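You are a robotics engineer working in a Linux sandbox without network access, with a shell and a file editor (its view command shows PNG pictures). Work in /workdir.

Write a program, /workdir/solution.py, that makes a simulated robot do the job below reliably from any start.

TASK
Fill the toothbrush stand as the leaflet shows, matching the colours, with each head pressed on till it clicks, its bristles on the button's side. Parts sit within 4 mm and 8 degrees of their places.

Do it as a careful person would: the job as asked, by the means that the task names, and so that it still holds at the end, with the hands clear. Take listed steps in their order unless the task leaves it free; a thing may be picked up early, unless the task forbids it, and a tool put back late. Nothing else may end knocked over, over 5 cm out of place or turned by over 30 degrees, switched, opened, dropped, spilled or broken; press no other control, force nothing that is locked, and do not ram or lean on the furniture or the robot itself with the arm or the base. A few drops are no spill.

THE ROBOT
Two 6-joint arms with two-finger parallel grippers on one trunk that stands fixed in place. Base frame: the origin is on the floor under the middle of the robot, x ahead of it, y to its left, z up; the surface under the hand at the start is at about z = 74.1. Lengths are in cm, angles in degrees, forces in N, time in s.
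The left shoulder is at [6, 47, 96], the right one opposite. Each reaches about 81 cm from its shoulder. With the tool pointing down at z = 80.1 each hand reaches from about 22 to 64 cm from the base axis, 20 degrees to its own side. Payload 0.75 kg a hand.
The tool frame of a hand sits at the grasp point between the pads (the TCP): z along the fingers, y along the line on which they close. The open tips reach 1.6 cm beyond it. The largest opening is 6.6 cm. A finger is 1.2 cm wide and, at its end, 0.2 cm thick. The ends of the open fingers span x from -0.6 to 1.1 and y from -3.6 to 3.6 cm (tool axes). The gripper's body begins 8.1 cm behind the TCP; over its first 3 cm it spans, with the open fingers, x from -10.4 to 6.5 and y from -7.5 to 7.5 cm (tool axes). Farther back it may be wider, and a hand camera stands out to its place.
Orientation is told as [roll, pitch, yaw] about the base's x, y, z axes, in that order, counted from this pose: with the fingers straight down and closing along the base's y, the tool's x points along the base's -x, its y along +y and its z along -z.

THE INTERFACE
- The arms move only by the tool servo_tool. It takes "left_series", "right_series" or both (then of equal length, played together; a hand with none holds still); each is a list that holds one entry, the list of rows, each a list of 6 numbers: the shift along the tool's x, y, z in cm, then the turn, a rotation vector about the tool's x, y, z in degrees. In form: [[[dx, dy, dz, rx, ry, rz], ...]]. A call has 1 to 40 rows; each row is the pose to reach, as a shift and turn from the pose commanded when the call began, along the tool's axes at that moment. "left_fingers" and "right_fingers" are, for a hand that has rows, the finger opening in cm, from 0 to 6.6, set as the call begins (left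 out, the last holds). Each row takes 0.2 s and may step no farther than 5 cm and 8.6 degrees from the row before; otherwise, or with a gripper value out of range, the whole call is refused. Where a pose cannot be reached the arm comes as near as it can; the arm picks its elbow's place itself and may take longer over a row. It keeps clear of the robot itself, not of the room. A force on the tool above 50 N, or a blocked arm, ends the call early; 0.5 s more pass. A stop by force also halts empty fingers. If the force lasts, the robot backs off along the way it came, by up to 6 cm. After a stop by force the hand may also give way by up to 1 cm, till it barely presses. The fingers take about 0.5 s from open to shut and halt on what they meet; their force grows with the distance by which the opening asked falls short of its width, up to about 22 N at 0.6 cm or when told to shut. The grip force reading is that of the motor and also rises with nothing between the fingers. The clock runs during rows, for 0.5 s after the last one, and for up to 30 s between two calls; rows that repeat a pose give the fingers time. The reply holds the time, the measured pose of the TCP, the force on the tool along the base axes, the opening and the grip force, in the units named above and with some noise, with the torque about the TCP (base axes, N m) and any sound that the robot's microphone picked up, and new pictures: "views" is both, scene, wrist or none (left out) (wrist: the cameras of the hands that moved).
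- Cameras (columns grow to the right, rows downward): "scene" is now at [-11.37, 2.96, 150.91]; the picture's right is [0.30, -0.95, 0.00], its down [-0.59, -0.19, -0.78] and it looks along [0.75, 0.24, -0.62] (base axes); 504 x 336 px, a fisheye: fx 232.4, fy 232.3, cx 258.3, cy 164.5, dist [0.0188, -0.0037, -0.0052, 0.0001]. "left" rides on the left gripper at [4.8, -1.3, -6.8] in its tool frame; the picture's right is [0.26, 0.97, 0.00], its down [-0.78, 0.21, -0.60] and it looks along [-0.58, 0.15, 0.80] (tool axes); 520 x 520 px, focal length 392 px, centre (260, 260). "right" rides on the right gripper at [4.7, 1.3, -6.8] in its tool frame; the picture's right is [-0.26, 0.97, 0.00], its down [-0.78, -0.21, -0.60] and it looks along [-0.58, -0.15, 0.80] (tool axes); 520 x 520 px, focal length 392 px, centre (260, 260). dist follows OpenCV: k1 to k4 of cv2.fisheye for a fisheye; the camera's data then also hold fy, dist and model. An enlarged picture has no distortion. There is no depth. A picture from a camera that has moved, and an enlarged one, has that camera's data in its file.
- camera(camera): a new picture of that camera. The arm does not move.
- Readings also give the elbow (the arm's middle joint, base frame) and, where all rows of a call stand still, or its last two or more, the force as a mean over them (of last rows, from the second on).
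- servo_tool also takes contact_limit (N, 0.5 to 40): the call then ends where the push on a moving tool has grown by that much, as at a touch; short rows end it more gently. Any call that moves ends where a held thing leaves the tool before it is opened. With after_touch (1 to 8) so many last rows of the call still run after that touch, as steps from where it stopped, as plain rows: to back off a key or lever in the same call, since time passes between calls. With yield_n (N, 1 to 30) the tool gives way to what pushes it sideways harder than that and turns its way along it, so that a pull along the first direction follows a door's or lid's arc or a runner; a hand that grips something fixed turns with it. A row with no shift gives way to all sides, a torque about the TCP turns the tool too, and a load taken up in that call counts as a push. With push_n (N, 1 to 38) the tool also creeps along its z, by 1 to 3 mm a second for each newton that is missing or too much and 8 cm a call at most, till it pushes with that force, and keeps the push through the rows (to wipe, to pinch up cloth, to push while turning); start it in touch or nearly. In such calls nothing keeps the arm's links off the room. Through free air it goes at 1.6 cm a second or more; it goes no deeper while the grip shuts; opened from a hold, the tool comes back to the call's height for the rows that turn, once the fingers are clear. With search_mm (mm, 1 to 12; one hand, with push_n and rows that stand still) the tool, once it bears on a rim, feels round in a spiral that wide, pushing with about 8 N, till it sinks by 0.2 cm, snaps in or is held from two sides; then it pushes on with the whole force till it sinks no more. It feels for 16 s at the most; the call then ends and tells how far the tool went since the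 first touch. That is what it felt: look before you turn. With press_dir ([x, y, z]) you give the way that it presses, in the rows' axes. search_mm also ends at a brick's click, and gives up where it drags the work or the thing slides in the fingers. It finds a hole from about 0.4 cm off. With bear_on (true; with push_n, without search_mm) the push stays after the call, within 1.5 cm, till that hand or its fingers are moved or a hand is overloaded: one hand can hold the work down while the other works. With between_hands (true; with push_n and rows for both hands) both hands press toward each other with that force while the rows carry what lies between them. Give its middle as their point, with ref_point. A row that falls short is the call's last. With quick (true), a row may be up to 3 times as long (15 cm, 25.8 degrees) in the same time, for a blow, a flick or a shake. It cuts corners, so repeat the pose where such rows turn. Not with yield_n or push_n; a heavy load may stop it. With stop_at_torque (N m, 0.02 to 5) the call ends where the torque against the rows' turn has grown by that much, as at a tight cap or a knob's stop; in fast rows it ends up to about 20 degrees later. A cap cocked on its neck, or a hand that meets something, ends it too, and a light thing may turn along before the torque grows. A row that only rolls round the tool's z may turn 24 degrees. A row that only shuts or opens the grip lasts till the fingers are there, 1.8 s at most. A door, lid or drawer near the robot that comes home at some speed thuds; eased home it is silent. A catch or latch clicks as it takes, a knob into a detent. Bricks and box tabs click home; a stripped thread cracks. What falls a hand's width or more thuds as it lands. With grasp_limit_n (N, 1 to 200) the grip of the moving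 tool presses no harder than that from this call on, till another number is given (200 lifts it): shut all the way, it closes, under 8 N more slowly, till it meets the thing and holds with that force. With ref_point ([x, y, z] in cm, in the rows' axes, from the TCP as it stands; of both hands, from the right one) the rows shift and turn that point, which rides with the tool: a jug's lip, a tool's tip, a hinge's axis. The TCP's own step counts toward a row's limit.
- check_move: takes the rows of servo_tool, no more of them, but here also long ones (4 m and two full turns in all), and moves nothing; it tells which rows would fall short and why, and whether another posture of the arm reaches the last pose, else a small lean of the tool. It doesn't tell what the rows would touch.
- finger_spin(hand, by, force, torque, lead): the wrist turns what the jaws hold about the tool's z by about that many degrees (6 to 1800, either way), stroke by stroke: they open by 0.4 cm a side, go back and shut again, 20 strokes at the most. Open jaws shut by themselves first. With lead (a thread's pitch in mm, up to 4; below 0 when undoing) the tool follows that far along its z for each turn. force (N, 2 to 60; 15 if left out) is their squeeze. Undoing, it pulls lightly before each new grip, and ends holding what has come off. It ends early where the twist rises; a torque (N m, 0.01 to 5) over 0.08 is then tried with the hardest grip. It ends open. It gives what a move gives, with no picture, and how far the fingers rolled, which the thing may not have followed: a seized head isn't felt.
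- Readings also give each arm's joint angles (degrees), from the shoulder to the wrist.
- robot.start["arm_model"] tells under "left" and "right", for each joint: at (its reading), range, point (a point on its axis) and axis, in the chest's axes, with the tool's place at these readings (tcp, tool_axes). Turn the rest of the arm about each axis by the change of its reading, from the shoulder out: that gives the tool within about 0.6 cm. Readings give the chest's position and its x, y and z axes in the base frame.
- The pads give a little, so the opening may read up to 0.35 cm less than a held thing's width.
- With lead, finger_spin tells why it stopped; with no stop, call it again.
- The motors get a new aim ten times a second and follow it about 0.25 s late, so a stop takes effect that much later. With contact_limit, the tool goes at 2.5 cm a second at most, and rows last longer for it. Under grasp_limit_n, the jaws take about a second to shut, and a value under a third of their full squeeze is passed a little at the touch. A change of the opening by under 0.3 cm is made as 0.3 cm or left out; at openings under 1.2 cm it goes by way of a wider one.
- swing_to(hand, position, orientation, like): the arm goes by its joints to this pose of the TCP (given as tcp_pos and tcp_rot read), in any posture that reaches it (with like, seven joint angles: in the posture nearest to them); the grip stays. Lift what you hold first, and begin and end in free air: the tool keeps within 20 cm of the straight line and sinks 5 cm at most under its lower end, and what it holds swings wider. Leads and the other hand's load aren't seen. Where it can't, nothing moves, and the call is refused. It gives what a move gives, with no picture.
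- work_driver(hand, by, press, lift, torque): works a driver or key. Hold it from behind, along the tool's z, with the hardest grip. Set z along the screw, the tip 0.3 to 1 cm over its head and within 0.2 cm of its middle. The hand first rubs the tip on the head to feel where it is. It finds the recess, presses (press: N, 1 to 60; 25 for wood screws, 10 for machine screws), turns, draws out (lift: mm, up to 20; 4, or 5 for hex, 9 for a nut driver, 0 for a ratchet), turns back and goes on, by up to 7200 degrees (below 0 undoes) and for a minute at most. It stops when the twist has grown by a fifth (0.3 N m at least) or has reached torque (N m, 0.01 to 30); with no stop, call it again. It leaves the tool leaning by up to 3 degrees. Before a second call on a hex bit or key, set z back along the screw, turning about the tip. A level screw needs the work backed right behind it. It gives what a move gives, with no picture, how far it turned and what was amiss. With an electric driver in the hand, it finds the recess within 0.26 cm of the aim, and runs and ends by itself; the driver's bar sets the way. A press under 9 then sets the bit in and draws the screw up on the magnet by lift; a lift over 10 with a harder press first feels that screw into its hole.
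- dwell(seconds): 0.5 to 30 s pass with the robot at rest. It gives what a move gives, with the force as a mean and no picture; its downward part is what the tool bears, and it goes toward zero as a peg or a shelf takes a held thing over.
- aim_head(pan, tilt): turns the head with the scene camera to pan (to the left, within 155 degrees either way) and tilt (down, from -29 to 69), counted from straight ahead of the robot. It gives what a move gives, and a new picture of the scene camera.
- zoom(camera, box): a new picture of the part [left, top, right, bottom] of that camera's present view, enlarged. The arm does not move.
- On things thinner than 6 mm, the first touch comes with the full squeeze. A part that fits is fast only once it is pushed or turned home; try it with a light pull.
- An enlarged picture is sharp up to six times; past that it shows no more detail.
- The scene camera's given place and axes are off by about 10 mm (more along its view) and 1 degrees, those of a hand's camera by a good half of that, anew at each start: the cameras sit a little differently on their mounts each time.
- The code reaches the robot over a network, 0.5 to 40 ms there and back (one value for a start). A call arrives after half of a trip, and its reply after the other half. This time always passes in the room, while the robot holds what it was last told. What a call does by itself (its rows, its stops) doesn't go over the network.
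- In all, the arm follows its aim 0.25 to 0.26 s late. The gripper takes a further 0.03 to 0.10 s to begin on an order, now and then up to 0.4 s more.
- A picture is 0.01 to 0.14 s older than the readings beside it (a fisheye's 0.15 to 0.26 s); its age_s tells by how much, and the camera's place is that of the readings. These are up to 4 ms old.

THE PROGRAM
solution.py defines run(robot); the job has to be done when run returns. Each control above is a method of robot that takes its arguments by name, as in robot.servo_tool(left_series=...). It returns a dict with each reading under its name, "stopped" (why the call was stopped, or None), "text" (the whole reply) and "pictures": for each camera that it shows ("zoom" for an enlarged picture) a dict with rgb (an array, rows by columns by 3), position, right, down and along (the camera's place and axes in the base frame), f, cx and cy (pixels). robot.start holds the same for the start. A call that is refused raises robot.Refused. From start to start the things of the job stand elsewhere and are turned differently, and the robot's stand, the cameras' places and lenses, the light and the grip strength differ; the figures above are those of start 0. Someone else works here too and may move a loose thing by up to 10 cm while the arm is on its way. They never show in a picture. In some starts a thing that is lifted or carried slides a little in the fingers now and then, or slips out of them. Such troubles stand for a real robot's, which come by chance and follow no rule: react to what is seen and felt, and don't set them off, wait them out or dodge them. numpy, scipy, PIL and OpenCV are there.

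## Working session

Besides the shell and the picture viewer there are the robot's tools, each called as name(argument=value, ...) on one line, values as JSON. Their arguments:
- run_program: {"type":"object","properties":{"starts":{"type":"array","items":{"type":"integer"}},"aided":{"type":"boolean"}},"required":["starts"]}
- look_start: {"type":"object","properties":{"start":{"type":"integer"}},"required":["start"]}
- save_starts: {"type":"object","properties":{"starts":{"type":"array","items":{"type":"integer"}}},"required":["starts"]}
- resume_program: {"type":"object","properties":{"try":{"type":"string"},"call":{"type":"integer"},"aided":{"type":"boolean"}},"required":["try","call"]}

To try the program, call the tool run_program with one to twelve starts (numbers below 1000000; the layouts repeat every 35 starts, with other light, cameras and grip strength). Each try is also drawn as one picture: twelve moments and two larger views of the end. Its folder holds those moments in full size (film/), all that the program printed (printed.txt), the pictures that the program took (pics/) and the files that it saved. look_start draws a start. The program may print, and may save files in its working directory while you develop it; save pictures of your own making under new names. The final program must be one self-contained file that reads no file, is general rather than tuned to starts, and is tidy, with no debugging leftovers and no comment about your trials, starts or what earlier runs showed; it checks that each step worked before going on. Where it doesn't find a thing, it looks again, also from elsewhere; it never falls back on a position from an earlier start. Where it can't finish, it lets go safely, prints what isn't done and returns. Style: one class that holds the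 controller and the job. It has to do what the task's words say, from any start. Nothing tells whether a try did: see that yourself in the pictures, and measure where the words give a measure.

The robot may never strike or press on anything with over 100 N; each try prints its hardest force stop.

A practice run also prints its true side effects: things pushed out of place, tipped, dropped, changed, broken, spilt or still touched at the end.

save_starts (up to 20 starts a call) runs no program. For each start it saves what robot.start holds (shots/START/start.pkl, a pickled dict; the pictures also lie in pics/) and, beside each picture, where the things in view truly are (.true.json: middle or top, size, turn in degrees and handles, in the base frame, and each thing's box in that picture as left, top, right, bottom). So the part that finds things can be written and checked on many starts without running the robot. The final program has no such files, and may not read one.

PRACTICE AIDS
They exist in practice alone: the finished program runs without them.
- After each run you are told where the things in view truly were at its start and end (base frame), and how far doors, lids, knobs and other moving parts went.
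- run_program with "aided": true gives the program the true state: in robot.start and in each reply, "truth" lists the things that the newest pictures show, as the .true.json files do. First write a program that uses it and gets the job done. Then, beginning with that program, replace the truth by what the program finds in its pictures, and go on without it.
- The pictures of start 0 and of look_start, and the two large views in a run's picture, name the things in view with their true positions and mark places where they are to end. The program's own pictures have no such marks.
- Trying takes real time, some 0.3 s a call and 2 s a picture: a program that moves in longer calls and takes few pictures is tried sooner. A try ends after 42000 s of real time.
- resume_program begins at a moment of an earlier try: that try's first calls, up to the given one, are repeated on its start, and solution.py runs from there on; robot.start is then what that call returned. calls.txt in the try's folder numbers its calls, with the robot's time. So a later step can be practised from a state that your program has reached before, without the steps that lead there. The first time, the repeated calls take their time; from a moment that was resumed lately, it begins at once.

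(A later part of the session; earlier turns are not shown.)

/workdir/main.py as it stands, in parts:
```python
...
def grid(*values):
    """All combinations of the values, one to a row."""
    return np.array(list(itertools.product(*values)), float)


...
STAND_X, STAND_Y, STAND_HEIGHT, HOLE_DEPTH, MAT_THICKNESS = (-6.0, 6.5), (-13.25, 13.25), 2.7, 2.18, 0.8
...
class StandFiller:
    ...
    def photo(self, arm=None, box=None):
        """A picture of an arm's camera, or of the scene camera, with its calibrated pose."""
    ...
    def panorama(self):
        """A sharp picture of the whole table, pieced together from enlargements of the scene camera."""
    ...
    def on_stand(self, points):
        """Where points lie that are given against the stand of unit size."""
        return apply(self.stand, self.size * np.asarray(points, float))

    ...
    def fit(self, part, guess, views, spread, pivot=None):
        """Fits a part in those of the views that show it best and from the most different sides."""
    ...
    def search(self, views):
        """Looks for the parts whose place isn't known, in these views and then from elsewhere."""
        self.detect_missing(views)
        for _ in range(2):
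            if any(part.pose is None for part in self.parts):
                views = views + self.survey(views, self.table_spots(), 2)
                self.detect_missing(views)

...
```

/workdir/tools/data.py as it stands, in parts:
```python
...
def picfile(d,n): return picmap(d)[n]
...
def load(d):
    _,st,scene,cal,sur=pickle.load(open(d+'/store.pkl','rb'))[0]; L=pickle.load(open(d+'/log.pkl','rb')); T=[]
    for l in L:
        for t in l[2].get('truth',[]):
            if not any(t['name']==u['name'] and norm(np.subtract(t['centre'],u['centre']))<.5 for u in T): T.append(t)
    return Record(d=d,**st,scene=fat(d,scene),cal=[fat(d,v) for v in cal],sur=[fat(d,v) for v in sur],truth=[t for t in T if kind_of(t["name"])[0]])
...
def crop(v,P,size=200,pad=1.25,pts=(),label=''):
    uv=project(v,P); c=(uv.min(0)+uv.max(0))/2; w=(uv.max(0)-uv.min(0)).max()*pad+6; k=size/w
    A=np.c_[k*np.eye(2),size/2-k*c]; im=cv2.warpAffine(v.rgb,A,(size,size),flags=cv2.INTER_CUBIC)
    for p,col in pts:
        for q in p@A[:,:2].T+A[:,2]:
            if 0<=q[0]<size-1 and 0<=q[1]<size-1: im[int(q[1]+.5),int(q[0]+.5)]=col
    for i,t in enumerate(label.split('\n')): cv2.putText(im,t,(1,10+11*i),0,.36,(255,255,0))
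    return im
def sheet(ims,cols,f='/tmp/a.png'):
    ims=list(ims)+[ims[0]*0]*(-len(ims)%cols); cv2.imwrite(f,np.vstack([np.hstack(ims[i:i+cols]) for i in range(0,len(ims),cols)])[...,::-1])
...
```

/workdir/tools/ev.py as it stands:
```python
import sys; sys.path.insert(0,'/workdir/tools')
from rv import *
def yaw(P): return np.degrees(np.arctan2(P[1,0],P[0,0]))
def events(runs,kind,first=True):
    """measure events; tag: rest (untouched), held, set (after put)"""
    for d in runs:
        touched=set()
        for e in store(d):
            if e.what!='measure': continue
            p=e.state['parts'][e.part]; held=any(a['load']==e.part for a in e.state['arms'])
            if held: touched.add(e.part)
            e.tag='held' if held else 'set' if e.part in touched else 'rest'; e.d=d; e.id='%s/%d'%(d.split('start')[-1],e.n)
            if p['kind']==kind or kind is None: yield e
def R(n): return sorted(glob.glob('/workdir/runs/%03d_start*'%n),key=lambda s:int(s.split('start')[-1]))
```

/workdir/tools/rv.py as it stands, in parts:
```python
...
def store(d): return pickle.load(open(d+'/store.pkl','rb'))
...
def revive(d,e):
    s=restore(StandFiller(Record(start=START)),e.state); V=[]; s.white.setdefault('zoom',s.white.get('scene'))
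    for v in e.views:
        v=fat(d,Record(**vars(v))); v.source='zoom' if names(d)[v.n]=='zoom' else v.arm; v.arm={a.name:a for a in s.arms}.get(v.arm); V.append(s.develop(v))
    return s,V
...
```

run_program(starts=[498,499,500,501,502,503,504,505,506,508,509,510])

```text
start 498: the program ran to its end; ended at 1786 s after 1170 calls; force stops 0; side effects: none; picture: runs/030_start498/film.png
truly, at the start (base frame, cm): blue toothbrush handle middle [50.9, -21.3, 82.7], turned -87.0 degrees; blue marker ring middle [33.5, 0.5, 75.2], turned -178.0 degrees; brush head cover middle [39.4, 28.1, 79.9], turned -146.0 degrees; pink toothbrush handle middle [49.2, 19.0, 82.7], turned -87.0 degrees; pink marker ring middle [42.2, -19.5, 75.2], turned 112.0 degrees; brush head cover middle [28.3, 3.8, 79.0], turned -24.0 degrees; green toothbrush handle middle [50.7, -15.8, 82.7], turned -87.0 degrees; brush head cover middle [27.8, 22.3, 79.0], turned -46.0 degrees; yellow toothbrush handle middle [48.9, 24.5, 82.7], turned -87.0 degrees; yellow marker ring middle [37.8, -12.1, 75.2], turned -115.0 degrees; brush head cover middle [37.1, -33.5, 79.9], turned 121.0 degrees; mint toothpaste tube middle [49.8, 37.7, 81.6], turned -29.0 degrees; dental floss dispenser middle [50.4, -33.3, 77.3], turned 180.0 degrees; sand timer middle [56.1, 21.5, 78.2], turned -134.0 degrees; tooth mug middle [66.5, -24.8, 77.9], turned 116.0 degrees; new brush head middle [35.0, 18.4, 78.4], turned -87.0 degrees
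truly, at the end (base frame, cm): blue toothbrush handle middle [42.9, 11.7, 83.2], turned -89.0 degrees; blue marker ring middle [42.9, 11.7, 88.7], turned 154.0 degrees; brush head cover middle [42.9, 11.7, 91.9], turned -160.0 degrees; pink toothbrush handle middle [43.1, 4.7, 83.2], turned -89.0 degrees; pink marker ring middle [43.1, 4.6, 88.7], turned 54.0 degrees; brush head cover middle [43.5, -2.0, 91.9], turned -66.0 degrees; green toothbrush handle middle [43.5, -2.1, 83.2], turned -89.0 degrees; green marker ring middle [43.5, -2.1, 88.7], turned -101.0 degrees; brush head cover middle [43.1, 4.8, 91.9], turned -61.0 degrees; yellow toothbrush handle middle [43.8, -9.1, 83.2], turned -88.0 degrees; yellow marker ring middle [43.8, -9.1, 88.7], turned -95.0 degrees; brush head cover middle [43.8, -9.1, 91.9], turned 149.0 degrees; mint toothpaste tube middle [49.3, 12.0, 82.2], turned 92.0 degrees; dental floss dispenser middle [49.6, 5.1, 77.8], turned 179.0 degrees; sand timer middle [49.8, -1.9, 79.6], turned -61.0 degrees; tooth mug middle [50.2, -8.7, 79.3], turned 80.0 degrees
Trying again: the right arm stopped early (stopped in row 10 (right hand): the held thing left the tool; the commanded pose is now the measured one).
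The stand is filled.

start 499: the program ran to its end; ended at 1635 s after 1095 calls; force stops 0; side effects: none; picture: runs/030_start499/film.png
truly, at the start (base frame, cm): blue toothbrush handle middle [58.3, -12.9, 81.6], turned -76.0 degrees; blue marker ring middle [34.8, 14.3, 74.8], turned 131.0 degrees; brush head cover middle [57.1, 18.9, 78.2], turned 90.0 degrees; pink toothbrush handle middle [48.6, 24.6, 81.6], turned -76.0 degrees; pink marker ring middle [42.3, 24.0, 74.8], turned 77.0 degrees; brush head cover middle [36.2, -18.4, 78.2], turned -38.0 degrees; green toothbrush handle middle [57.0, -7.8, 81.6], turned -76.0 degrees; green marker ring middle [41.6, -8.4, 74.8], turned -99.0 degrees; brush head cover middle [33.3, 32.8, 79.0], turned 134.0 degrees; yellow toothbrush handle middle [47.3, 29.7, 81.6], turned -76.0 degrees; yellow marker ring middle [33.9, 10.5, 74.8], turned -168.0 degrees; brush head cover middle [31.1, 1.7, 74.8], turned -76.0 degrees; mint toothpaste tube middle [53.6, 41.9, 79.7], turned 95.0 degrees; dental floss dispenser middle [40.5, -29.4, 75.8], turned 5.0 degrees; sand timer middle [24.1, 29.9, 77.4], turned -45.0 degrees; tooth mug middle [60.4, -26.6, 78.0], turned -118.0 degrees
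truly, at the end (base frame, cm): blue toothbrush handle middle [44.3, 15.8, 82.1], turned -75.0 degrees; blue marker ring middle [44.3, 15.9, 87.0], turned 114.0 degrees; brush head cover middle [47.5, 3.9, 89.9], turned 115.0 degrees; pink toothbrush handle middle [45.9, 9.8, 82.1], turned -74.0 degrees; brush head cover middle [46.0, 9.8, 89.9], turned -53.0 degrees; green toothbrush handle middle [47.4, 3.8, 82.1], turned -76.0 degrees; brush head cover middle [44.4, 15.8, 89.9], turned 114.0 degrees; yellow toothbrush handle middle [48.9, -2.3, 82.1], turned -77.0 degrees; yellow marker ring middle [48.9, -2.3, 87.0], turned 168.0 degrees; brush head cover middle [48.9, -2.3, 89.9], turned -85.0 degrees; mint toothpaste tube middle [49.8, 17.2, 81.1], turned 104.0 degrees; dental floss dispenser middle [51.4, 11.2, 77.2], turned 32.0 degrees; sand timer middle [53.0, 5.2, 78.7], turned 30.0 degrees; tooth mug middle [54.5, -0.8, 78.5], turned -121.0 degrees; new brush head middle [47.3, 3.8, 90.8], turned -76.0 degrees; new brush head middle [44.2, 15.8, 90.8], turned -74.0 degrees
The stand is filled.

start 500: the program ran to its end; ended at 1662 s after 1120 calls; force stops 0; side effects: none; picture: runs/030_start500/film.png
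truly, at the start (base frame, cm): blue toothbrush handle middle [48.6, -26.7, 82.6], turned -93.0 degrees; blue marker ring middle [34.8, 1.9, 75.7], turned -8.0 degrees; brush head cover middle [50.4, 33.4, 80.0], turned 136.0 degrees; pink toothbrush handle middle [50.9, 13.5, 82.6], turned -93.0 degrees; pink marker ring middle [34.5, -6.5, 75.7], turned 18.0 degrees; brush head cover middle [51.5, -34.9, 80.0], turned 147.0 degrees; green toothbrush handle middle [48.9, -21.3, 82.6], turned -93.0 degrees; green marker ring middle [43.9, 17.0, 75.7], turned 130.0 degrees; brush head cover middle [28.6, 10.8, 79.2], turned -66.0 degrees; yellow toothbrush handle middle [51.2, 19.0, 82.6], turned -93.0 degrees; yellow marker ring middle [39.6, -19.2, 75.7], turned -149.0 degrees; brush head cover middle [58.2, -32.2, 79.2], turned -76.0 degrees; mint toothpaste tube middle [44.1, 33.2, 81.6], turned 152.0 degrees; dental floss dispenser middle [55.8, -21.8, 76.8], turned 179.0 degrees; sand timer middle [57.6, 12.9, 78.4], turned -14.0 degrees; tooth mug middle [27.6, -30.8, 78.1], turned 145.0 degrees
truly, at the end (base frame, cm): blue toothbrush handle middle [44.2, 6.0, 83.1], turned -94.0 degrees; blue marker ring middle [44.2, 6.0, 88.1], turned 17.0 degrees; brush head cover middle [44.2, 6.0, 91.1], turned 119.0 degrees; pink toothbrush handle middle [43.9, -0.4, 83.1], turned -93.0 degrees; pink marker ring middle [43.9, -0.4, 88.1], turned 30.0 degrees; brush head cover middle [43.1, -13.0, 91.1], turned -178.0 degrees; green toothbrush handle middle [43.5, -6.6, 83.1], turned -93.0 degrees; green marker ring middle [43.5, -6.6, 88.1], turned 173.0 degrees; brush head cover middle [43.6, -6.6, 91.1], turned -64.0 degrees; yellow toothbrush handle middle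 [43.0, -13.1, 83.1], turned -95.0 degrees; yellow marker ring middle [43.0, -13.0, 88.1], turned 136.0 degrees; brush head cover middle [43.9, -0.5, 91.1], turned -43.0 degrees; mint toothpaste tube middle [50.1, 5.6, 82.1], turned 85.0 degrees; dental floss dispenser middle [49.6, -0.7, 78.1], turned 84.0 degrees; sand timer middle [49.3, -7.1, 79.7], turned 61.0 degrees; tooth mug middle [48.9, -13.3, 79.5], turned 72.0 degrees
The stand is filled.

start 501: the program ran to its end; ended at 1954 s after 1304 calls; force stops 0; side effects: none; picture: runs/030_start501/film.png
truly, at the start (base frame, cm): blue toothbrush handle middle [57.6, -11.5, 80.9], turned -76.0 degrees; blue marker ring middle [40.1, 24.4, 74.4], turned -44.0 degrees; brush head cover middle [33.4, 39.7, 78.5], turned -133.0 degrees; pink toothbrush handle middle [47.7, 26.8, 80.9], turned -76.0 degrees; pink marker ring middle [42.0, -5.7, 74.4], turned 114.0 degrees; brush head cover middle [67.1, -13.4, 74.4], turned 103.0 degrees; green toothbrush handle middle [56.2, -6.3, 80.9], turned -76.0 degrees; green marker ring middle [51.2, -11.0, 74.4], turned -112.0 degrees; brush head cover middle [28.9, 9.9, 77.6], turned 131.0 degrees; yellow toothbrush handle middle [46.4, 31.9, 80.9], turned -76.0 degrees; yellow marker ring middle [48.6, -8.2, 74.4], turned 19.0 degrees; brush head cover middle [30.8, -1.2, 77.6], turned -65.0 degrees; mint toothpaste tube middle [23.6, 33.0, 79.1], turned -94.0 degrees; dental floss dispenser middle [43.7, -24.5, 76.2], turned -126.0 degrees; sand timer middle [44.0, 35.9, 77.7], turned -9.0 degrees; tooth mug middle [54.2, -26.0, 77.5], turned -121.0 degrees
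truly, at the end (base frame, cm): blue toothbrush handle middle [43.9, 17.3, 81.3], turned -74.0 degrees; blue marker ring middle [43.9, 17.2, 86.0], turned 2.0 degrees; brush head cover middle [43.9, 17.3, 88.8], turned -159.0 degrees; pink toothbrush handle middle [45.3, 11.5, 81.3], turned -75.0 degrees; brush head cover middle [48.3, 0.1, 88.8], turned 158.0 degrees; green toothbrush handle middle [46.7, 5.8, 81.3], turned -74.0 degrees; brush head cover middle [45.4, 11.5, 88.8], turned 111.0 degrees; yellow toothbrush handle middle [48.2, 0.1, 81.3], turned -75.0 degrees; brush head cover middle [46.8, 5.8, 88.8], turned -80.0 degrees; mint toothpaste tube middle [49.2, 18.8, 80.4], turned 105.0 degrees; dental floss dispenser middle [50.6, 12.9, 76.7], turned 75.0 degrees; sand timer middle [52.2, 7.1, 78.2], turned 5.0 degrees; tooth mug middle [53.5, 1.4, 78.0], turned 180.0 degrees; new brush head middle [45.3, 11.5, 89.6], turned -76.0 degrees; new brush head middle [46.6, 5.7, 89.6], turned -73.0 degrees; new brush head middle [43.8, 17.3, 89.6], turned -73.0 degrees
Trying again: the green ring is not where it was.
Trying again: the pink ring needs another grip.
Trying again: the cover needs another grip.
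The stand is filled.

start 502: the program ran to its end; ended at 1804 s after 1213 calls; force stops 0; side effects: none; picture: runs/030_start502/film.png
truly, at the start (base frame, cm): blue toothbrush handle middle [51.4, -24.7, 83.1], turned -89.0 degrees; blue marker ring middle [34.3, -0.1, 75.8], turned 101.0 degrees; brush head cover middle [28.9, 13.8, 79.5], turned -4.0 degrees; pink toothbrush handle middle [50.9, 14.4, 83.1], turned -89.0 degrees; pink marker ring middle [37.3, -6.0, 75.8], turned -89.0 degrees; brush head cover middle [63.7, -29.5, 79.5], turned 115.0 degrees; green toothbrush handle middle [51.3, -19.4, 83.1], turned -89.0 degrees; green marker ring middle [37.9, 5.5, 75.8], turned -62.0 degrees; brush head cover middle [36.4, 33.2, 80.4], turned 117.0 degrees; yellow toothbrush handle middle [50.8, 19.7, 83.1], turned -89.0 degrees; yellow marker ring middle [38.7, -11.5, 75.8], turned -99.0 degrees; brush head cover middle [36.5, -38.6, 80.4], turned -174.0 degrees; mint toothpaste tube middle [57.7, 15.2, 81.2], turned -161.0 degrees; dental floss dispenser middle [28.9, -0.8, 77.0], turned 109.0 degrees; sand timer middle [64.8, 23.2, 78.7], turned 22.0 degrees; tooth mug middle [58.5, -21.9, 78.4], turned -30.0 degrees
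truly, at the end (base frame, cm): blue toothbrush handle middle [44.5, 7.5, 83.6], turned -88.0 degrees; blue marker ring middle [44.6, 7.5, 88.9], turned 116.0 degrees; brush head cover middle [44.8, -5.8, 92.0], turned -28.0 degrees; pink toothbrush handle middle [44.6, 0.8, 83.6], turned -88.0 degrees; pink marker ring middle [44.7, 0.8, 88.9], turned -87.0 degrees; brush head cover middle [44.6, 0.7, 92.0], turned 167.0 degrees; green toothbrush handle middle [44.7, -5.8, 83.6], turned -89.0 degrees; green marker ring middle [44.8, -5.8, 88.9], turned -47.0 degrees; brush head cover middle [44.6, 7.5, 92.0], turned 93.0 degrees; yellow toothbrush handle middle [44.8, -12.5, 83.6], turned -89.0 degrees; yellow marker ring middle [44.9, -12.5, 88.9], turned -51.0 degrees; brush head cover middle [44.8, -12.5, 92.0], turned -137.0 degrees; mint toothpaste tube middle [50.7, 7.5, 82.6], turned -90.0 degrees; dental floss dispenser middle [50.8, 0.8, 78.4], turned 122.0 degrees; sand timer middle [50.8, -5.8, 80.1], turned 14.0 degrees; tooth mug middle [50.9, -12.5, 79.8], turned -92.0 degrees
The stand is filled.

start 503: the program ran to its end; ended at 1767 s after 1170 calls; force stops 0; side effects: none; picture: runs/030_start503/film.png
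truly, at the start (base frame, cm): blue toothbrush handle middle [50.0, -26.1, 81.8], turned -91.0 degrees; blue marker ring middle [47.2, 14.6, 75.0], turned -89.0 degrees; brush head cover middle [28.3, 14.1, 78.4], turned 110.0 degrees; pink toothbrush handle middle [50.7, 12.6, 81.8], turned -91.0 degrees; pink marker ring middle [36.8, -7.2, 75.0], turned -91.0 degrees; brush head cover middle [34.6, -36.1, 79.3], turned -19.0 degrees; green toothbrush handle middle [50.1, -20.9, 81.8], turned -91.0 degrees; green marker ring middle [33.6, 3.1, 75.0], turned -27.0 degrees; brush head cover middle [27.7, -3.5, 78.4], turned 137.0 degrees; yellow toothbrush handle middle [50.8, 17.9, 81.8], turned -91.0 degrees; yellow marker ring middle [40.5, -21.9, 75.0], turned -106.0 degrees; brush head cover middle [30.7, -14.6, 78.4], turned -62.0 degrees; mint toothpaste tube middle [40.4, 23.3, 80.8], turned -45.0 degrees; dental floss dispenser middle [28.9, -26.5, 76.0], turned 124.0 degrees; sand timer middle [50.0, 34.2, 77.6], turned 175.0 degrees; tooth mug middle [56.0, -35.2, 77.8], turned 48.0 degrees
truly, at the end (base frame, cm): blue toothbrush handle middle [44.3, 5.5, 82.3], turned -93.0 degrees; blue marker ring middle [44.3, 5.4, 87.3], turned -45.0 degrees; brush head cover middle [44.2, -0.9, 90.2], turned 41.0 degrees; pink toothbrush handle middle [44.2, -0.9, 82.3], turned -92.0 degrees; brush head cover middle [44.1, -7.1, 90.2], turned 34.0 degrees; green toothbrush handle middle [44.1, -7.1, 82.3], turned -92.0 degrees; green marker ring middle [44.0, -7.1, 87.3], turned -68.0 degrees; brush head cover middle [44.2, 5.5, 90.2], turned 155.0 degrees; yellow toothbrush handle middle [44.0, -13.4, 82.3], turned -92.0 degrees; yellow marker ring middle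 [43.9, -13.4, 87.3], turned 161.0 degrees; brush head cover middle [44.0, -13.3, 90.2], turned -64.0 degrees; mint toothpaste tube middle [50.2, 5.4, 81.3], turned -95.0 degrees; dental floss dispenser middle [50.0, -0.9, 77.4], turned 80.0 degrees; sand timer middle [49.9, -7.4, 79.0], turned -138.0 degrees; tooth mug middle [49.8, -13.6, 78.7], turned 12.0 degrees; new brush head middle [44.2, 5.5, 91.1], turned -93.0 degrees
The stand is filled.

start 504: the program ran to its end; ended at 1861 s after 1220 calls; force stops 0; side effects: none; picture: runs/030_start504/film.png
truly, at the start (base frame, cm): blue toothbrush handle middle [54.0, -15.6, 81.6], turned -87.0 degrees; blue marker ring middle [41.3, 21.8, 74.4], turned -125.0 degrees; brush head cover middle [35.4, 32.3, 78.9], turned 38.0 degrees; pink toothbrush handle middle [51.7, 22.4, 81.6], turned -87.0 degrees; pink marker ring middle [48.7, -13.8, 74.4], turned -108.0 degrees; brush head cover middle [42.2, -20.6, 78.9], turned 128.0 degrees; green toothbrush handle middle [53.7, -10.4, 81.6], turned -87.0 degrees; green marker ring middle [38.8, 7.3, 74.4], turned 148.0 degrees; brush head cover middle [40.7, 31.9, 78.9], turned -119.0 degrees; yellow toothbrush handle middle [51.4, 27.6, 81.6], turned -87.0 degrees; yellow marker ring middle [40.4, 12.8, 74.4], turned 6.0 degrees; brush head cover middle [29.9, 0.6, 78.1], turned -100.0 degrees; mint toothpaste tube middle [60.1, 30.0, 79.8], turned -121.0 degrees; dental floss dispenser middle [42.4, -28.5, 76.4], turned -138.0 degrees; sand timer middle [29.4, 9.2, 77.3], turned -77.0 degrees; tooth mug middle [52.0, -29.6, 77.8], turned -74.0 degrees
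truly, at the end (base frame, cm): blue toothbrush handle middle [45.7, 15.5, 82.2], turned -85.0 degrees; blue marker ring middle [45.7, 15.5, 87.5], turned -165.0 degrees; brush head cover middle [45.8, 15.5, 90.5], turned 26.0 degrees; pink toothbrush handle middle [46.1, 8.9, 82.2], turned -86.0 degrees; pink marker ring middle [46.1, 8.9, 87.5], turned 148.0 degrees; brush head cover middle [46.4, 2.2, 90.5], turned 99.0 degrees; green toothbrush handle middle [46.5, 2.2, 82.2], turned -86.0 degrees; green marker ring middle [46.6, 2.2, 87.5], turned 151.0 degrees; brush head cover middle [46.9, -4.4, 90.5], turned -90.0 degrees; yellow toothbrush handle middle [46.9, -4.4, 82.2], turned -87.0 degrees; yellow marker ring middle [46.9, -4.4, 87.5], turned -56.0 degrees; brush head cover middle [46.1, 8.8, 90.5], turned -39.0 degrees; mint toothpaste tube middle [51.8, 15.9, 81.1], turned -87.0 degrees; dental floss dispenser middle [52.3, 9.2, 76.9], turned -61.0 degrees; sand timer middle [52.6, 2.6, 78.6], turned -50.0 degrees; tooth mug middle [53.0, -4.1, 78.4], turned 178.0 degrees
The stand is filled.

start 505: the program ran to its end; ended at 1895 s after 1224 calls; force stops 0; side effects: none; picture: runs/030_start505/film.png
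truly, at the start (base frame, cm): blue toothbrush handle middle [53.8, -31.7, 80.9], turned -83.0 degrees; blue marker ring middle [34.3, -7.8, 74.3], turned 104.0 degrees; brush head cover middle [32.9, 16.3, 78.4], turned -170.0 degrees; pink toothbrush handle middle [49.0, 7.5, 80.9], turned -83.0 degrees; pink marker ring middle [37.3, -3.2, 74.3], turned -151.0 degrees; brush head cover middle [63.2, -35.5, 77.6], turned -149.0 degrees; green toothbrush handle middle [53.1, -26.4, 80.9], turned -83.0 degrees; green marker ring middle [33.6, -3.4, 74.3], turned 32.0 degrees; brush head cover middle [34.6, 25.2, 78.4], turned 146.0 degrees; yellow toothbrush handle middle [48.4, 12.8, 80.9], turned -83.0 degrees; yellow marker ring middle [45.5, -27.3, 74.3], turned 15.0 degrees; brush head cover middle [30.8, -27.7, 77.6], turned -48.0 degrees; mint toothpaste tube middle [57.3, 18.2, 79.1], turned 143.0 degrees; dental floss dispenser middle [65.6, -43.4, 75.3], turned -167.0 degrees; sand timer middle [56.3, 5.8, 76.8], turned 52.0 degrees; tooth mug middle [35.6, -41.8, 77.0], turned 175.0 degrees
truly, at the end (base frame, cm): blue toothbrush handle middle [43.9, -1.1, 81.3], turned -83.0 degrees; blue marker ring middle [43.9, -1.0, 86.1], turned 111.0 degrees; brush head cover middle [43.9, -1.0, 88.9], turned 152.0 degrees; pink toothbrush handle middle [44.6, -7.1, 81.3], turned -83.0 degrees; pink marker ring middle [44.6, -7.1, 86.1], turned -133.0 degrees; brush head cover middle [45.3, -13.0, 88.9], turned -80.0 degrees; green toothbrush handle middle [45.3, -13.1, 81.3], turned -83.0 degrees; green marker ring middle [45.3, -13.1, 86.1], turned -8.0 degrees; brush head cover middle [46.2, -19.1, 88.9], turned 107.0 degrees; yellow toothbrush handle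 middle [46.1, -19.1, 81.3], turned -83.0 degrees; yellow marker ring middle [46.1, -19.1, 86.1], turned -55.0 degrees; brush head cover middle [44.7, -7.2, 88.9], turned -8.0 degrees; mint toothpaste tube middle [49.3, -0.4, 80.4], turned 96.0 degrees; dental floss dispenser middle [50.2, -6.4, 76.6], turned -134.0 degrees; sand timer middle [50.8, -12.4, 78.1], turned -50.0 degrees; tooth mug middle [51.6, -18.5, 77.9], turned -153.0 degrees
The stand is filled.

start 506: the program ran to its end; ended at 1677 s after 1091 calls; force stops 0; side effects: none; picture: runs/030_start506/film.png
truly, at the start (base frame, cm): blue toothbrush handle middle [47.6, -24.9, 82.6], turned -103.0 degrees; blue marker ring middle [32.6, -8.6, 75.4], turned 70.0 degrees; brush head cover middle [44.3, 28.4, 80.1], turned -19.0 degrees; pink toothbrush handle middle [56.0, 11.9, 82.6], turned -103.0 degrees; pink marker ring middle [36.2, -13.6, 75.9], turned -176.0 degrees; brush head cover middle [57.8, -11.6, 79.2], turned -141.0 degrees; green toothbrush handle middle [48.8, -19.9, 82.6], turned -103.0 degrees; green marker ring middle [49.6, 14.7, 75.9], turned 26.0 degrees; brush head cover middle [52.9, 31.3, 80.1], turned 137.0 degrees; yellow toothbrush handle middle [57.2, 16.9, 82.6], turned -103.0 degrees; yellow marker ring middle [36.6, -1.4, 75.9], turned 117.0 degrees; brush head cover middle [38.6, -25.2, 80.1], turned 64.0 degrees; mint toothpaste tube middle [62.2, 27.5, 81.6], turned 157.0 degrees; dental floss dispenser middle [56.5, -39.5, 76.9], turned 42.0 degrees; sand timer middle [36.3, 29.1, 78.4], turned 163.0 degrees; tooth mug middle [36.7, -39.1, 78.6], turned 50.0 degrees
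truly, at the end (base frame, cm): blue toothbrush handle middle [48.5, 6.4, 83.1], turned -102.0 degrees; blue marker ring middle [48.4, 6.4, 87.9], turned -170.0 degrees; brush head cover middle [48.5, 6.3, 90.8], turned -51.0 degrees; pink toothbrush handle middle [47.2, 0.4, 83.1], turned -102.0 degrees; pink marker ring middle [47.1, 0.3, 87.9], turned -157.0 degrees; brush head cover middle [47.2, 0.3, 90.8], turned -178.0 degrees; green toothbrush handle middle [45.8, -5.5, 83.1], turned -104.0 degrees; brush head cover middle [44.4, -11.7, 90.8], turned -146.0 degrees; yellow toothbrush handle middle [44.4, -11.7, 83.1], turned -103.0 degrees; yellow marker ring middle [44.3, -11.6, 87.9], turned 114.0 degrees; brush head cover middle [45.8, -5.5, 90.8], turned 97.0 degrees; mint toothpaste tube middle [54.0, 5.1, 82.1], turned -109.0 degrees; dental floss dispenser middle [52.7, -0.8, 78.2], turned 55.0 degrees; sand timer middle [51.2, -6.9, 79.8], turned 61.0 degrees; tooth mug middle [49.9, -12.9, 79.5], turned 21.0 degrees; new brush head middle [47.1, 0.4, 91.7], turned -102.0 degrees
The stand is filled.

start 508: the program ran to its end; ended at 1707 s after 1117 calls; force stops 0; side effects: none; picture: runs/030_start508/film.png
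truly, at the start (base frame, cm): blue toothbrush handle middle [57.9, -24.5, 82.5], turned -81.0 degrees; blue marker ring middle [40.0, 7.7, 75.3], turned -93.0 degrees; brush head cover middle [57.0, 18.5, 78.9], turned 177.0 degrees; pink toothbrush handle middle [51.7, 15.1, 82.5], turned -81.0 degrees; pink marker ring middle [49.9, -19.2, 75.3], turned 77.0 degrees; brush head cover middle [73.5, -21.0, 78.9], turned 104.0 degrees; green toothbrush handle middle [57.1, -19.1, 82.5], turned -81.0 degrees; green marker ring middle [35.4, -0.8, 74.8], turned -81.0 degrees; brush head cover middle [28.5, 10.5, 75.4], turned -79.0 degrees; yellow toothbrush handle middle [50.8, 20.5, 82.5], turned -81.0 degrees; yellow marker ring middle [40.8, -10.2, 75.3], turned -85.0 degrees; brush head cover middle [60.3, -29.8, 79.8], turned 1.0 degrees; mint toothpaste tube middle [30.6, 4.9, 80.6], turned -69.0 degrees; dental floss dispenser middle [35.4, -17.8, 75.8], turned -77.0 degrees; sand timer middle [37.3, 30.9, 79.0], turned 59.0 degrees; tooth mug middle [48.0, -40.7, 78.7], turned -160.0 degrees
truly, at the end (base frame, cm): blue toothbrush handle middle [46.5, 6.7, 83.0], turned -82.0 degrees; blue marker ring middle [46.5, 6.7, 88.2], turned -87.0 degrees; brush head cover middle [46.5, 6.6, 91.2], turned 162.0 degrees; pink toothbrush handle middle [47.5, 0.2, 83.0], turned -81.0 degrees; pink marker ring middle [47.5, 0.2, 88.2], turned 1.0 degrees; brush head cover middle [47.5, 0.1, 91.2], turned 107.0 degrees; green toothbrush handle middle [48.5, -6.3, 83.0], turned -81.0 degrees; green marker ring middle [48.5, -6.3, 88.2], turned 137.0 degrees; brush head cover middle [49.5, -12.7, 91.2], turned -153.0 degrees; yellow toothbrush handle middle [49.5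, -12.7, 83.0], turned -82.0 degrees; yellow marker ring middle [49.6, -12.7, 88.2], turned -73.0 degrees; brush head cover middle [48.5, -6.3, 91.2], turned 23.0 degrees; mint toothpaste tube middle [52.5, 7.6, 81.9], turned -78.0 degrees; dental floss dispenser middle [53.5, 1.1, 77.8], turned 168.0 degrees; sand timer middle [54.4, -5.3, 79.5], turned 176.0 degrees; tooth mug middle [55.5, -11.8, 79.2], turned -167.0 degrees
The stand is filled.

start 509: the program ran to its end; ended at 1713 s after 1146 calls; force stops 0; side effects: none; picture: runs/030_start509/film.png
truly, at the start (base frame, cm): blue toothbrush handle middle [47.7, -28.2, 81.4], turned -87.0 degrees; brush head cover middle [45.5, 30.0, 78.9], turned -125.0 degrees; pink toothbrush handle middle [45.4, 11.1, 81.4], turned -87.0 degrees; pink marker ring middle [30.4, -13.0, 74.5], turned 89.0 degrees; brush head cover middle [41.3, -41.8, 78.9], turned 173.0 degrees; green toothbrush handle middle [47.4, -22.8, 81.4], turned -87.0 degrees; green marker ring middle [31.7, -7.4, 74.5], turned -135.0 degrees; brush head cover middle [52.8, 19.9, 78.0], turned -157.0 degrees; yellow toothbrush handle middle [45.1, 16.5, 81.4], turned -87.0 degrees; yellow marker ring middle [30.9, -18.6, 74.5], turned -152.0 degrees; brush head cover middle [42.9, -30.3, 78.9], turned -175.0 degrees; mint toothpaste tube middle [35.3, 15.8, 80.4], turned -84.0 degrees; dental floss dispenser middle [32.3, -42.5, 76.5], turned -121.0 degrees; sand timer middle [31.6, 28.1, 78.1], turned 110.0 degrees; tooth mug middle [62.5, -34.3, 76.9], turned -161.0 degrees; new brush head middle [31.1, 10.3, 77.5], turned -87.0 degrees
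truly, at the end (base frame, cm): blue toothbrush handle middle [39.5, 3.4, 81.9], turned -88.0 degrees; blue marker ring middle [39.5, 3.4, 87.0], turned 118.0 degrees; brush head cover middle [40.6, -15.6, 89.9], turned -167.0 degrees; pink toothbrush handle middle [39.8, -2.9, 81.9], turned -86.0 degrees; pink marker ring middle [39.8, -2.9, 87.0], turned 93.0 degrees; brush head cover middle [39.8, -2.9, 89.9], turned -120.0 degrees; green toothbrush handle middle [40.2, -9.3, 81.9], turned -87.0 degrees; green marker ring middle [40.2, -9.4, 87.0], turned -156.0 degrees; brush head cover middle [39.6, 3.4, 89.9], turned 168.0 degrees; yellow toothbrush handle middle [40.6, -15.6, 81.9], turned -87.0 degrees; yellow marker ring middle [40.6, -15.6, 87.0], turned -42.0 degrees; brush head cover middle [40.1, -9.3, 89.9], turned -116.0 degrees; mint toothpaste tube middle [45.4, 3.6, 80.9], turned -88.0 degrees; dental floss dispenser middle [45.8, -2.6, 77.0], turned -98.0 degrees; sand timer middle [46.0, -9.0, 78.6], turned 173.0 degrees; tooth mug middle [46.4, -15.4, 78.3], turned 142.0 degrees
The stand is filled.

start 510: the program ran to its end; ended at 1861 s after 1209 calls; force stops 0; side effects: none; picture: runs/030_start510/film.png
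truly, at the start (base frame, cm): blue toothbrush handle middle [54.6, -30.0, 82.0], turned -86.0 degrees; blue marker ring middle [39.4, -5.5, 75.1], turned -86.0 degrees; brush head cover middle [59.7, -1.9, 78.6], turned 55.0 degrees; pink toothbrush handle middle [51.6, 8.9, 82.0], turned -86.0 degrees; pink marker ring middle [37.1, -11.1, 75.1], turned -76.0 degrees; brush head cover middle [32.6, -23.7, 78.6], turned -104.0 degrees; green toothbrush handle middle [54.2, -24.7, 82.0], turned -86.0 degrees; green marker ring middle [40.5, -10.1, 75.1], turned -103.0 degrees; brush head cover middle [28.4, 11.2, 78.6], turned -128.0 degrees; yellow toothbrush handle middle [51.2, 14.2, 82.0], turned -86.0 degrees; yellow marker ring middle [40.2, -19.6, 75.1], turned 155.0 degrees; brush head cover middle [32.1, -37.4, 78.6], turned -92.0 degrees; mint toothpaste tube middle [30.9, -6.9, 80.2], turned -134.0 degrees; dental floss dispenser middle [39.8, -40.4, 77.1], turned 6.0 degrees; sand timer middle [62.8, 30.7, 77.8], turned -93.0 degrees; tooth mug middle [47.9, -29.4, 78.4], turned -173.0 degrees
truly, at the end (base frame, cm): blue toothbrush handle middle [46.0, 1.1, 82.5], turned -86.0 degrees; blue marker ring middle [46.0, 1.1, 87.6], turned -111.0 degrees; brush head cover middle [46.0, 1.1, 90.5], turned 73.0 degrees; pink toothbrush handle middle [46.5, -5.3, 82.5], turned -84.0 degrees; pink marker ring middle [46.5, -5.3, 87.6], turned -62.0 degrees; brush head cover middle [47.4, -17.9, 90.5], turned -80.0 degrees; green toothbrush handle middle [46.9, -11.5, 82.5], turned -85.0 degrees; green marker ring middle [46.9, -11.5, 87.6], turned -31.0 degrees; brush head cover middle [46.5, -5.2, 90.5], turned 166.0 degrees; yellow toothbrush handle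 middle [47.4, -17.8, 82.5], turned -85.0 degrees; yellow marker ring middle [47.5, -17.8, 87.6], turned -179.0 degrees; brush head cover middle [46.9, -11.5, 90.5], turned -48.0 degrees; mint toothpaste tube middle [51.8, 1.5, 81.5], turned -85.0 degrees; dental floss dispenser middle [52.3, -4.8, 77.6], turned -16.0 degrees; sand timer middle [52.8, -11.1, 79.2], turned -109.0 degrees; tooth mug middle [53.3, -17.4, 78.9], turned 151.0 degrees
Trying again: the green ring is not where it was.
The stand is filled.
```

```bash
cd /workdir; ls runs/030_start498 | grep -v pano; ls runs/030_start498/film | tail -4; grep -B1 -A5 TROUBLE runs/030_start498/dev.txt | cut -c1-170; for r in runs/030_*; do echo ${r#*start} $(grep -c CARRY $r/dev.txt) carries $(grep -c "detect " $r/dev.txt) detects $(grep -c MISSING $r/dev.txt) missing $(grep -c NONE $r/dev.txt) none $(grep -c "snap" $r/dev.txt) snaps $(grep -c "thud" $r/dev.txt) thuds; done; grep -h "SITS tube" runs/030_*/dev.txt runs/029_*/dev.txt | cut -d' ' -f4-
```

```text
calls.txt
dev.txt
film
film.png
log.pkl
pics
printed.txt
solution.py
store.pkl
08_1091s.png
09_1277s.png
10_1583s.png
11_1786s.png
#473 787s servo_tool ['stopped in row 10 (right hand): the held thing left the tool; the commanded pose is now the measured one']
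#473 787s TROUBLE RuntimeError: the right arm stopped early (stopped in row 10 (right hand): the held thing left the tool; the commanded pose is now the measured one)
#500 837s detect 7 views: yellow handle [36.91 -7.48 74.62] tilt 0.2 yaw -3
#500 837s CARRY yellow handle right cost 0.5 grip h10.5 tilt 18 from [36.91 -7.48 74.62] tilt 0.2 yaw -3
#504 848s   measure yellow handle 3 d [ 0.01 -0.05 -0.01  0.07 -0.12  0.03] e0.69 c0.96 s2.5
#505 856s     creep [-0.34 -0.11 -0.22 -0.26 -0.35  0.15] [-0.4, -1.9, 0.5]
#508 856s   measure yellow handle 3 d [-0.01 -0.01  0.01 -0.01  0.03 -0.29] e0.69 c0.96 s1.8
498 22 carries 2 detects 0 missing 0 none 4 snaps 0 thuds
499 21 carries 1 detects 0 missing 0 none 4 snaps 0 thuds
500 21 carries 1 detects 0 missing 0 none 4 snaps 0 thuds
501 27 carries 2 detects 0 missing 1 none 4 snaps 0 thuds
502 23 carries 1 detects 0 missing 0 none 4 snaps 0 thuds
503 22 carries 2 detects 0 missing 0 none 4 snaps 0 thuds
504 23 carries 1 detects 0 missing 0 none 4 snaps 0 thuds
505 23 carries 1 detects 0 missing 0 none 4 snaps 0 thuds
506 20 carries 1 detects 0 missing 0 none 4 snaps 0 thuds
508 21 carries 1 detects 0 missing 0 none 4 snaps 0 thuds
509 22 carries 1 detects 0 missing 0 none 4 snaps 0 thuds
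510 23 carries 3 detects 0 missing 1 none 4 snaps 0 thuds
SITS tube True [-0.02  0.02 -0.01  0.04 -0.06 -0.34]
SITS tube True [-0.05 -0.06 -0.05 -0.15  0.16 -0.24]
SITS tube True [ 0.05 -0.06  0.01  0.09  0.01 -1.43]
SITS tube True [ 0.06  0.06 -0.03  0.02 -0.1   0.64]
SITS tube True [-0.01  0.02 -0.01 -0.03 -0.1  -0.34]
SITS tube True [ 0.03  0.05 -0.01  0.11 -0.07 -3.86]
SITS tube True [-0.03  0.09 -0.05  0.03 -0.2  -0.16]
SITS tube True [-0.05  0.01 -0.08 -0.01  0.23 -1.05]
SITS tube True [ 0.02  0.02  0.    0.06 -0.1  -6.19]
SITS tube True [ 0.13  0.05 -0.03  0.02 -0.04  2.8 ]
SITS tube True [ 0.11 -0.06 -0.04 -0.01  0.08 -1.05]
SITS tube True [-0.05  0.01 -0.06 -0.07 -0.12  1.08]
SITS tube True [-0.03 -0.05  0.01 -0.03  0.06  0.56]
SITS tube True [-0.09 -0.08  0.03  0.13  0.06 -0.86]
SITS tube True [-0.04 -0.1   0.03  0.03 -0.05 -0.95]
SITS tube True [-0.09  0.   -0.02 -0.03 -0.02 -0.8 ]
SITS tube True [ 0.05  0.02 -0.02 -0.03 -0.16  0.13]
SITS tube True [ 0.04 -0.08 -0.01 -0.09 -0.03 -0.77]
SITS tube True [-0.05  0.   -0.03 -0.03 -0.12  0.63]
SITS tube True [-0.05  0.07 -0.06 -0.01  0.34 -0.14]
SITS tube True [-0.   -0.05 -0.12 -0.02 -0.24  0.27]
SITS tube True [ 0.02  0.01 -0.01 -0.05 -0.23  0.5 ]
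SITS tube True [ 0.05  0.1   0.01 -0.06 -0.12  0.48]
SITS tube True [ 0.04  0.07 -0.02  0.16  0.2   1.19]
```

```bash
cd /workdir; export OMP_NUM_THREADS=1 OPENBLAS_NUM_THREADS=1; for r in 506 503; do awk '/CARRY tube/{f=1} f{print} /SITS tube/{f=0}' runs/030_start$r/dev.txt | grep -v "creep\|lift" | cut -c1-140; done; python3 - <<'E'
import glob,re,numpy as np,collections
D=collections.defaultdict(list)
for f in glob.glob('/workdir/runs/0[23][0689]_*/dev.txt'):
    if int(f.split('/')[-2][:3])<26: continue
    for l in open(f):
        m=re.search(r'SITS (.*) (True|False) \[(.*)\]',l)
        if m: D[m[1].split()[-1]].append(np.array(m[3].split(),float))
for k,v in D.items():
    v=np.array(v); d=np.linalg.norm(v[:,:3],axis=1); a=np.linalg.norm(v[:,3:] if k in('tube','handle','head') else v[:,3:5],axis=1)
    print(k,len(v),np.sort(d)[-4:].round(2),np.sort(a)[-6:].round(1))
E
```

```text
#223 422s CARRY tube left cost 3.5 grip h4.6 tilt 30 from [61.63 27.61 75.4 ] tilt 0.2 yaw 67
#227 430s   measure tube 3 d [ 0.05 -0.05 -0.1  -0.15 -0.07  0.26] e0.63 c0.97 s2.5
#231 437s   measure tube 3 d [-0.04 -0.01 -0.03  0.14  0.15  0.19] e0.67 c0.98 s2.0
#233 442s   width 2.98 10 8.2
#238 446s   measure tube 3 d [-0.03  0.09  0.07  1.34  0.06  1.62] e0.63 c0.96 s2.0
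#238 446s  put 4 [53.44  5.23 75.79] tilt 0.0 yaw 167
#243 458s   measure tube 3 d [0.   0.07 0.02 0.87 0.58 3.06] e0.61 c0.97 s1.1
#244 462s     hover [-0.06 -0.05  2.68] [-0.  -0.1 -0.1] [0.0, -0.2, 0.7]
#245 465s     hover [-0.19  0.1   2.54] [ 0.  -0.4 -0.1] [-1.7, 1.5, 1.2]
#246 469s     hover [ 0.13 -0.08  2.71] [ 0.2 -0.1 -0. ] [-0.1, -0.3, 0.5]
#247 473s     hover [-0.11  0.02  2.59] [ 0.2 -0.2  0.1] [-1.8, 2.7, 0.0]
#248 477s     hover [0.01 0.04 2.54] [-0.1 -0.7  0.1] [-1.9, 1.6, 0.6]
#251 477s   measure tube 3 d [-0.04  0.03 -0.01  0.42  0.28  1.89] e0.55 c0.94 s1.0
#252 481s     hover [-0.15  0.02  2.64] [ 0.2 -0.2 -0.1] [-1.4, 1.5, 0.1]
#253 485s     hover [ 0.06 -0.06  2.69] [ 0.2 -0.1 -0.1] [-0.1, 0.2, 0.1]
#254 489s     hover [-0.02  0.02  2.74] [ 0.2 -0.  -0. ] [0.2, 0.0, 0.4]
#257 489s   measure tube 3 d [-0.01  0.04 -0.04  0.57 -0.18  1.34] e0.58 c0.95 s1.0
#258 491s     lower [ 0.04 -0.05  1.56] [ 0.4 -0.3  1.3] [0.9, -0.3, 0.2]
#259 493s     lower [-0.05 -0.02  0.72] [ 0.4 -0.3  1.4] [0.2, -0.7, -0.2]
#260 495s     lower [-0.01 -0.02 -0.06] [ 0.3 -0.2  1.1] [0.9, -0.9, 1.4]
#265 501s   measure tube 3 d [ 0.02  0.02  0.    0.06 -0.1  -6.19] e0.60 c0.90 s1.5
#265 501s  SITS tube True [ 0.02  0.02  0.    0.06 -0.1  -6.19]
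#173 334s CARRY tube left cost 1.5 grip h4.7 tilt 30 from [40.38 22.92 74.62] tilt 0.4 yaw 43
#178 351s   measure tube 3 d [ 0.02 -0.02 -0.05 -0.14 -0.45  0.29] e0.73 c1.00 s1.9
#182 357s   measure tube 3 d [-0.01 -0.02  0.02 -0.01  0.18  0.69] e0.73 c0.99 s1.1
#184 362s   width 2.81 10 8.5
#189 366s   measure tube 3 d [ 0.    0.06  0.01  0.83 -0.04  0.55] e0.76 c0.98 s1.1
#189 366s  put 4 [49.88  4.89 75.04] tilt 0.0 yaw -2
#193 371s   measure tube 3 d [-0.01  0.09  0.01  1.34 -0.37  4.28] e0.69 c0.93 s0.9
#194 374s     hover [-0.05  0.02  2.78] [ 0.   0.  -0.1] [1.5, -1.3, 0.6]
#195 378s     hover [-0.11  0.09  2.57] [0.1 0.2 0.1] [-0.9, 1.7, 0.5]
#196 382s     hover [-0.23  0.08  2.42] [ 0.6  0.8 -0. ] [-1.8, 2.6, -0.1]
#197 386s     hover [ 0.21 -0.12  2.86] [0.1 0.1 0. ] [0.2, -0.3, 1.0]
#198 390s     hover [ 0.01 -0.08  2.74] [0.1 0.2 0.1] [0.0, -0.6, -0.3]
#201 390s   measure tube 3 d [ 0.04  0.02 -0.03  0.37 -0.03 -1.09] e0.57 c0.94 s1.1
#202 394s     hover [-0.12  0.02  2.79] [-0.1  0.1  0.1] [0.1, -0.1, 0.6]
#203 398s     hover [-0.04 -0.02  2.68] [-0.2  0.2  0.1] [0.1, 0.0, 0.5]
#206 398s   measure tube 3 d [-0.05  0.05 -0.01  0.73  0.74 -0.58] e0.65 c0.96 s1.0
#207 400s     lower [ 0.01 -0.02  1.77] [ 0.1  0.8 -0.6] [0.2, 0.2, 0.6]
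#208 402s     lower [ 0.02 -0.05  0.8 ] [ 0.1  0.8 -0.7] [0.7, -0.6, 0.5]
#209 404s     lower [0.02 0.03 0.03] [ 0.1  0.9 -0.6] [-2.6, 1.6, 2.9]
#214 410s   measure tube 3 d [ 0.03  0.05 -0.01  0.11 -0.07 -3.86] e0.64 c0.97 s1.6
#214 410s  SITS tube True [ 0.03  0.05 -0.01  0.11 -0.07 -3.86]
timer 47 [0.18 0.19 0.19 0.21] [0.9 0.9 1.  1.1 1.1 1.2]
tube 47 [0.13 0.14 0.14 0.15] [2.  2.8 3.  3.5 3.9 6.2]
floss 48 [0.18 0.19 0.19 0.22] [0.7 0.7 0.7 0.8 0.9 1.1]
mug 48 [0.15 0.15 0.16 0.18] [0.7 0.7 0.7 0.8 0.9 1. ]
handle 188 [0.16 0.16 0.16 0.16] [1.4 1.8 1.8 1.8 2.  2.4]
ring 187 [0.12 0.12 0.13 0.15] [1.5 1.6 1.6 1.8 1.8 3. ]
head 184 [0.18 0.19 0.19 0.21] [2.7 2.8 3.2 3.2 3.2 4.1]
cover 183 [0.13 0.14 0.14 0.14] [0.4 0.4 0.5 0.5 0.5 0.5]
```

```bash
cd /workdir; export OMP_NUM_THREADS=1 OPENBLAS_NUM_THREADS=1; cat > tools/endcheck.py <<'E'
import sys,collections; sys.path.insert(0,'/workdir/tools')
from ev import *
D=collections.defaultdict(list); ims=[]
for d in R(29)+R(30):
    if d.endswith('496'): continue
    L=pickle.load(open(d+'/log.pkl','rb')); s,_=revive(d,store(d)[-1])
    class Fake:
        class Refused(Exception): pass
        n=len(L)-12
        def __getattr__(f,name):
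            def g(**kw):
                f.n+=1; assert L[f.n][0]==name
                r=dict(L[f.n][2]); r['pictures']={k:dict(v,rgb=cv2.imread(picfile(d,f.n))[...,::-1].copy()) for k,v in r['pictures'].items()}; return r
            return g
    s.robot=Fake(); V=[s.panorama()]+[s.photo(a) for a in s.arms]
    for p in s.parts:
        f=s.fit(p,p.pose,V,(.1,.1,.1,1,1,2)); D[p.kind].append((f.seen,f.match))
    ims.append(crop(V[0],s.on_stand(grid(STAND_X,STAND_Y,(-2,18))),250,1.0,[],d[-3:]))
    if d.endswith('510'): cv2.imwrite('/tmp/b.png',crop(V[0],s.on_stand(grid((-6,25),(-20,20),(-2,30))),900,1.0)[...,::-1])
for k,v in D.items():
    v=np.array(v); m=v[v[:,0]>.6,1]; print(k,len(v),'seen',len(m),np.sort(m)[:6])
sheet(ims[:12],6)
E
python3 tools/endcheck.py
```

```text
tube 23 seen 23 [0.37 0.37 0.37 0.39 0.4  0.41]
floss 23 seen 9 [0.22 0.24 0.25 0.26 0.27 0.29]
timer 23 seen 9 [0.58 0.6  0.61 0.73 0.75 0.76]
mug 23 seen 23 [0.43 0.5  0.51 0.51 0.53 0.55]
handle 92 seen 92 [0.43 0.44 0.44 0.46 0.47 0.48]
ring 92 seen 0 []
head 92 seen 0 []
cover 92 seen 92 [0.39 0.41 0.41 0.42 0.42 0.42]
```

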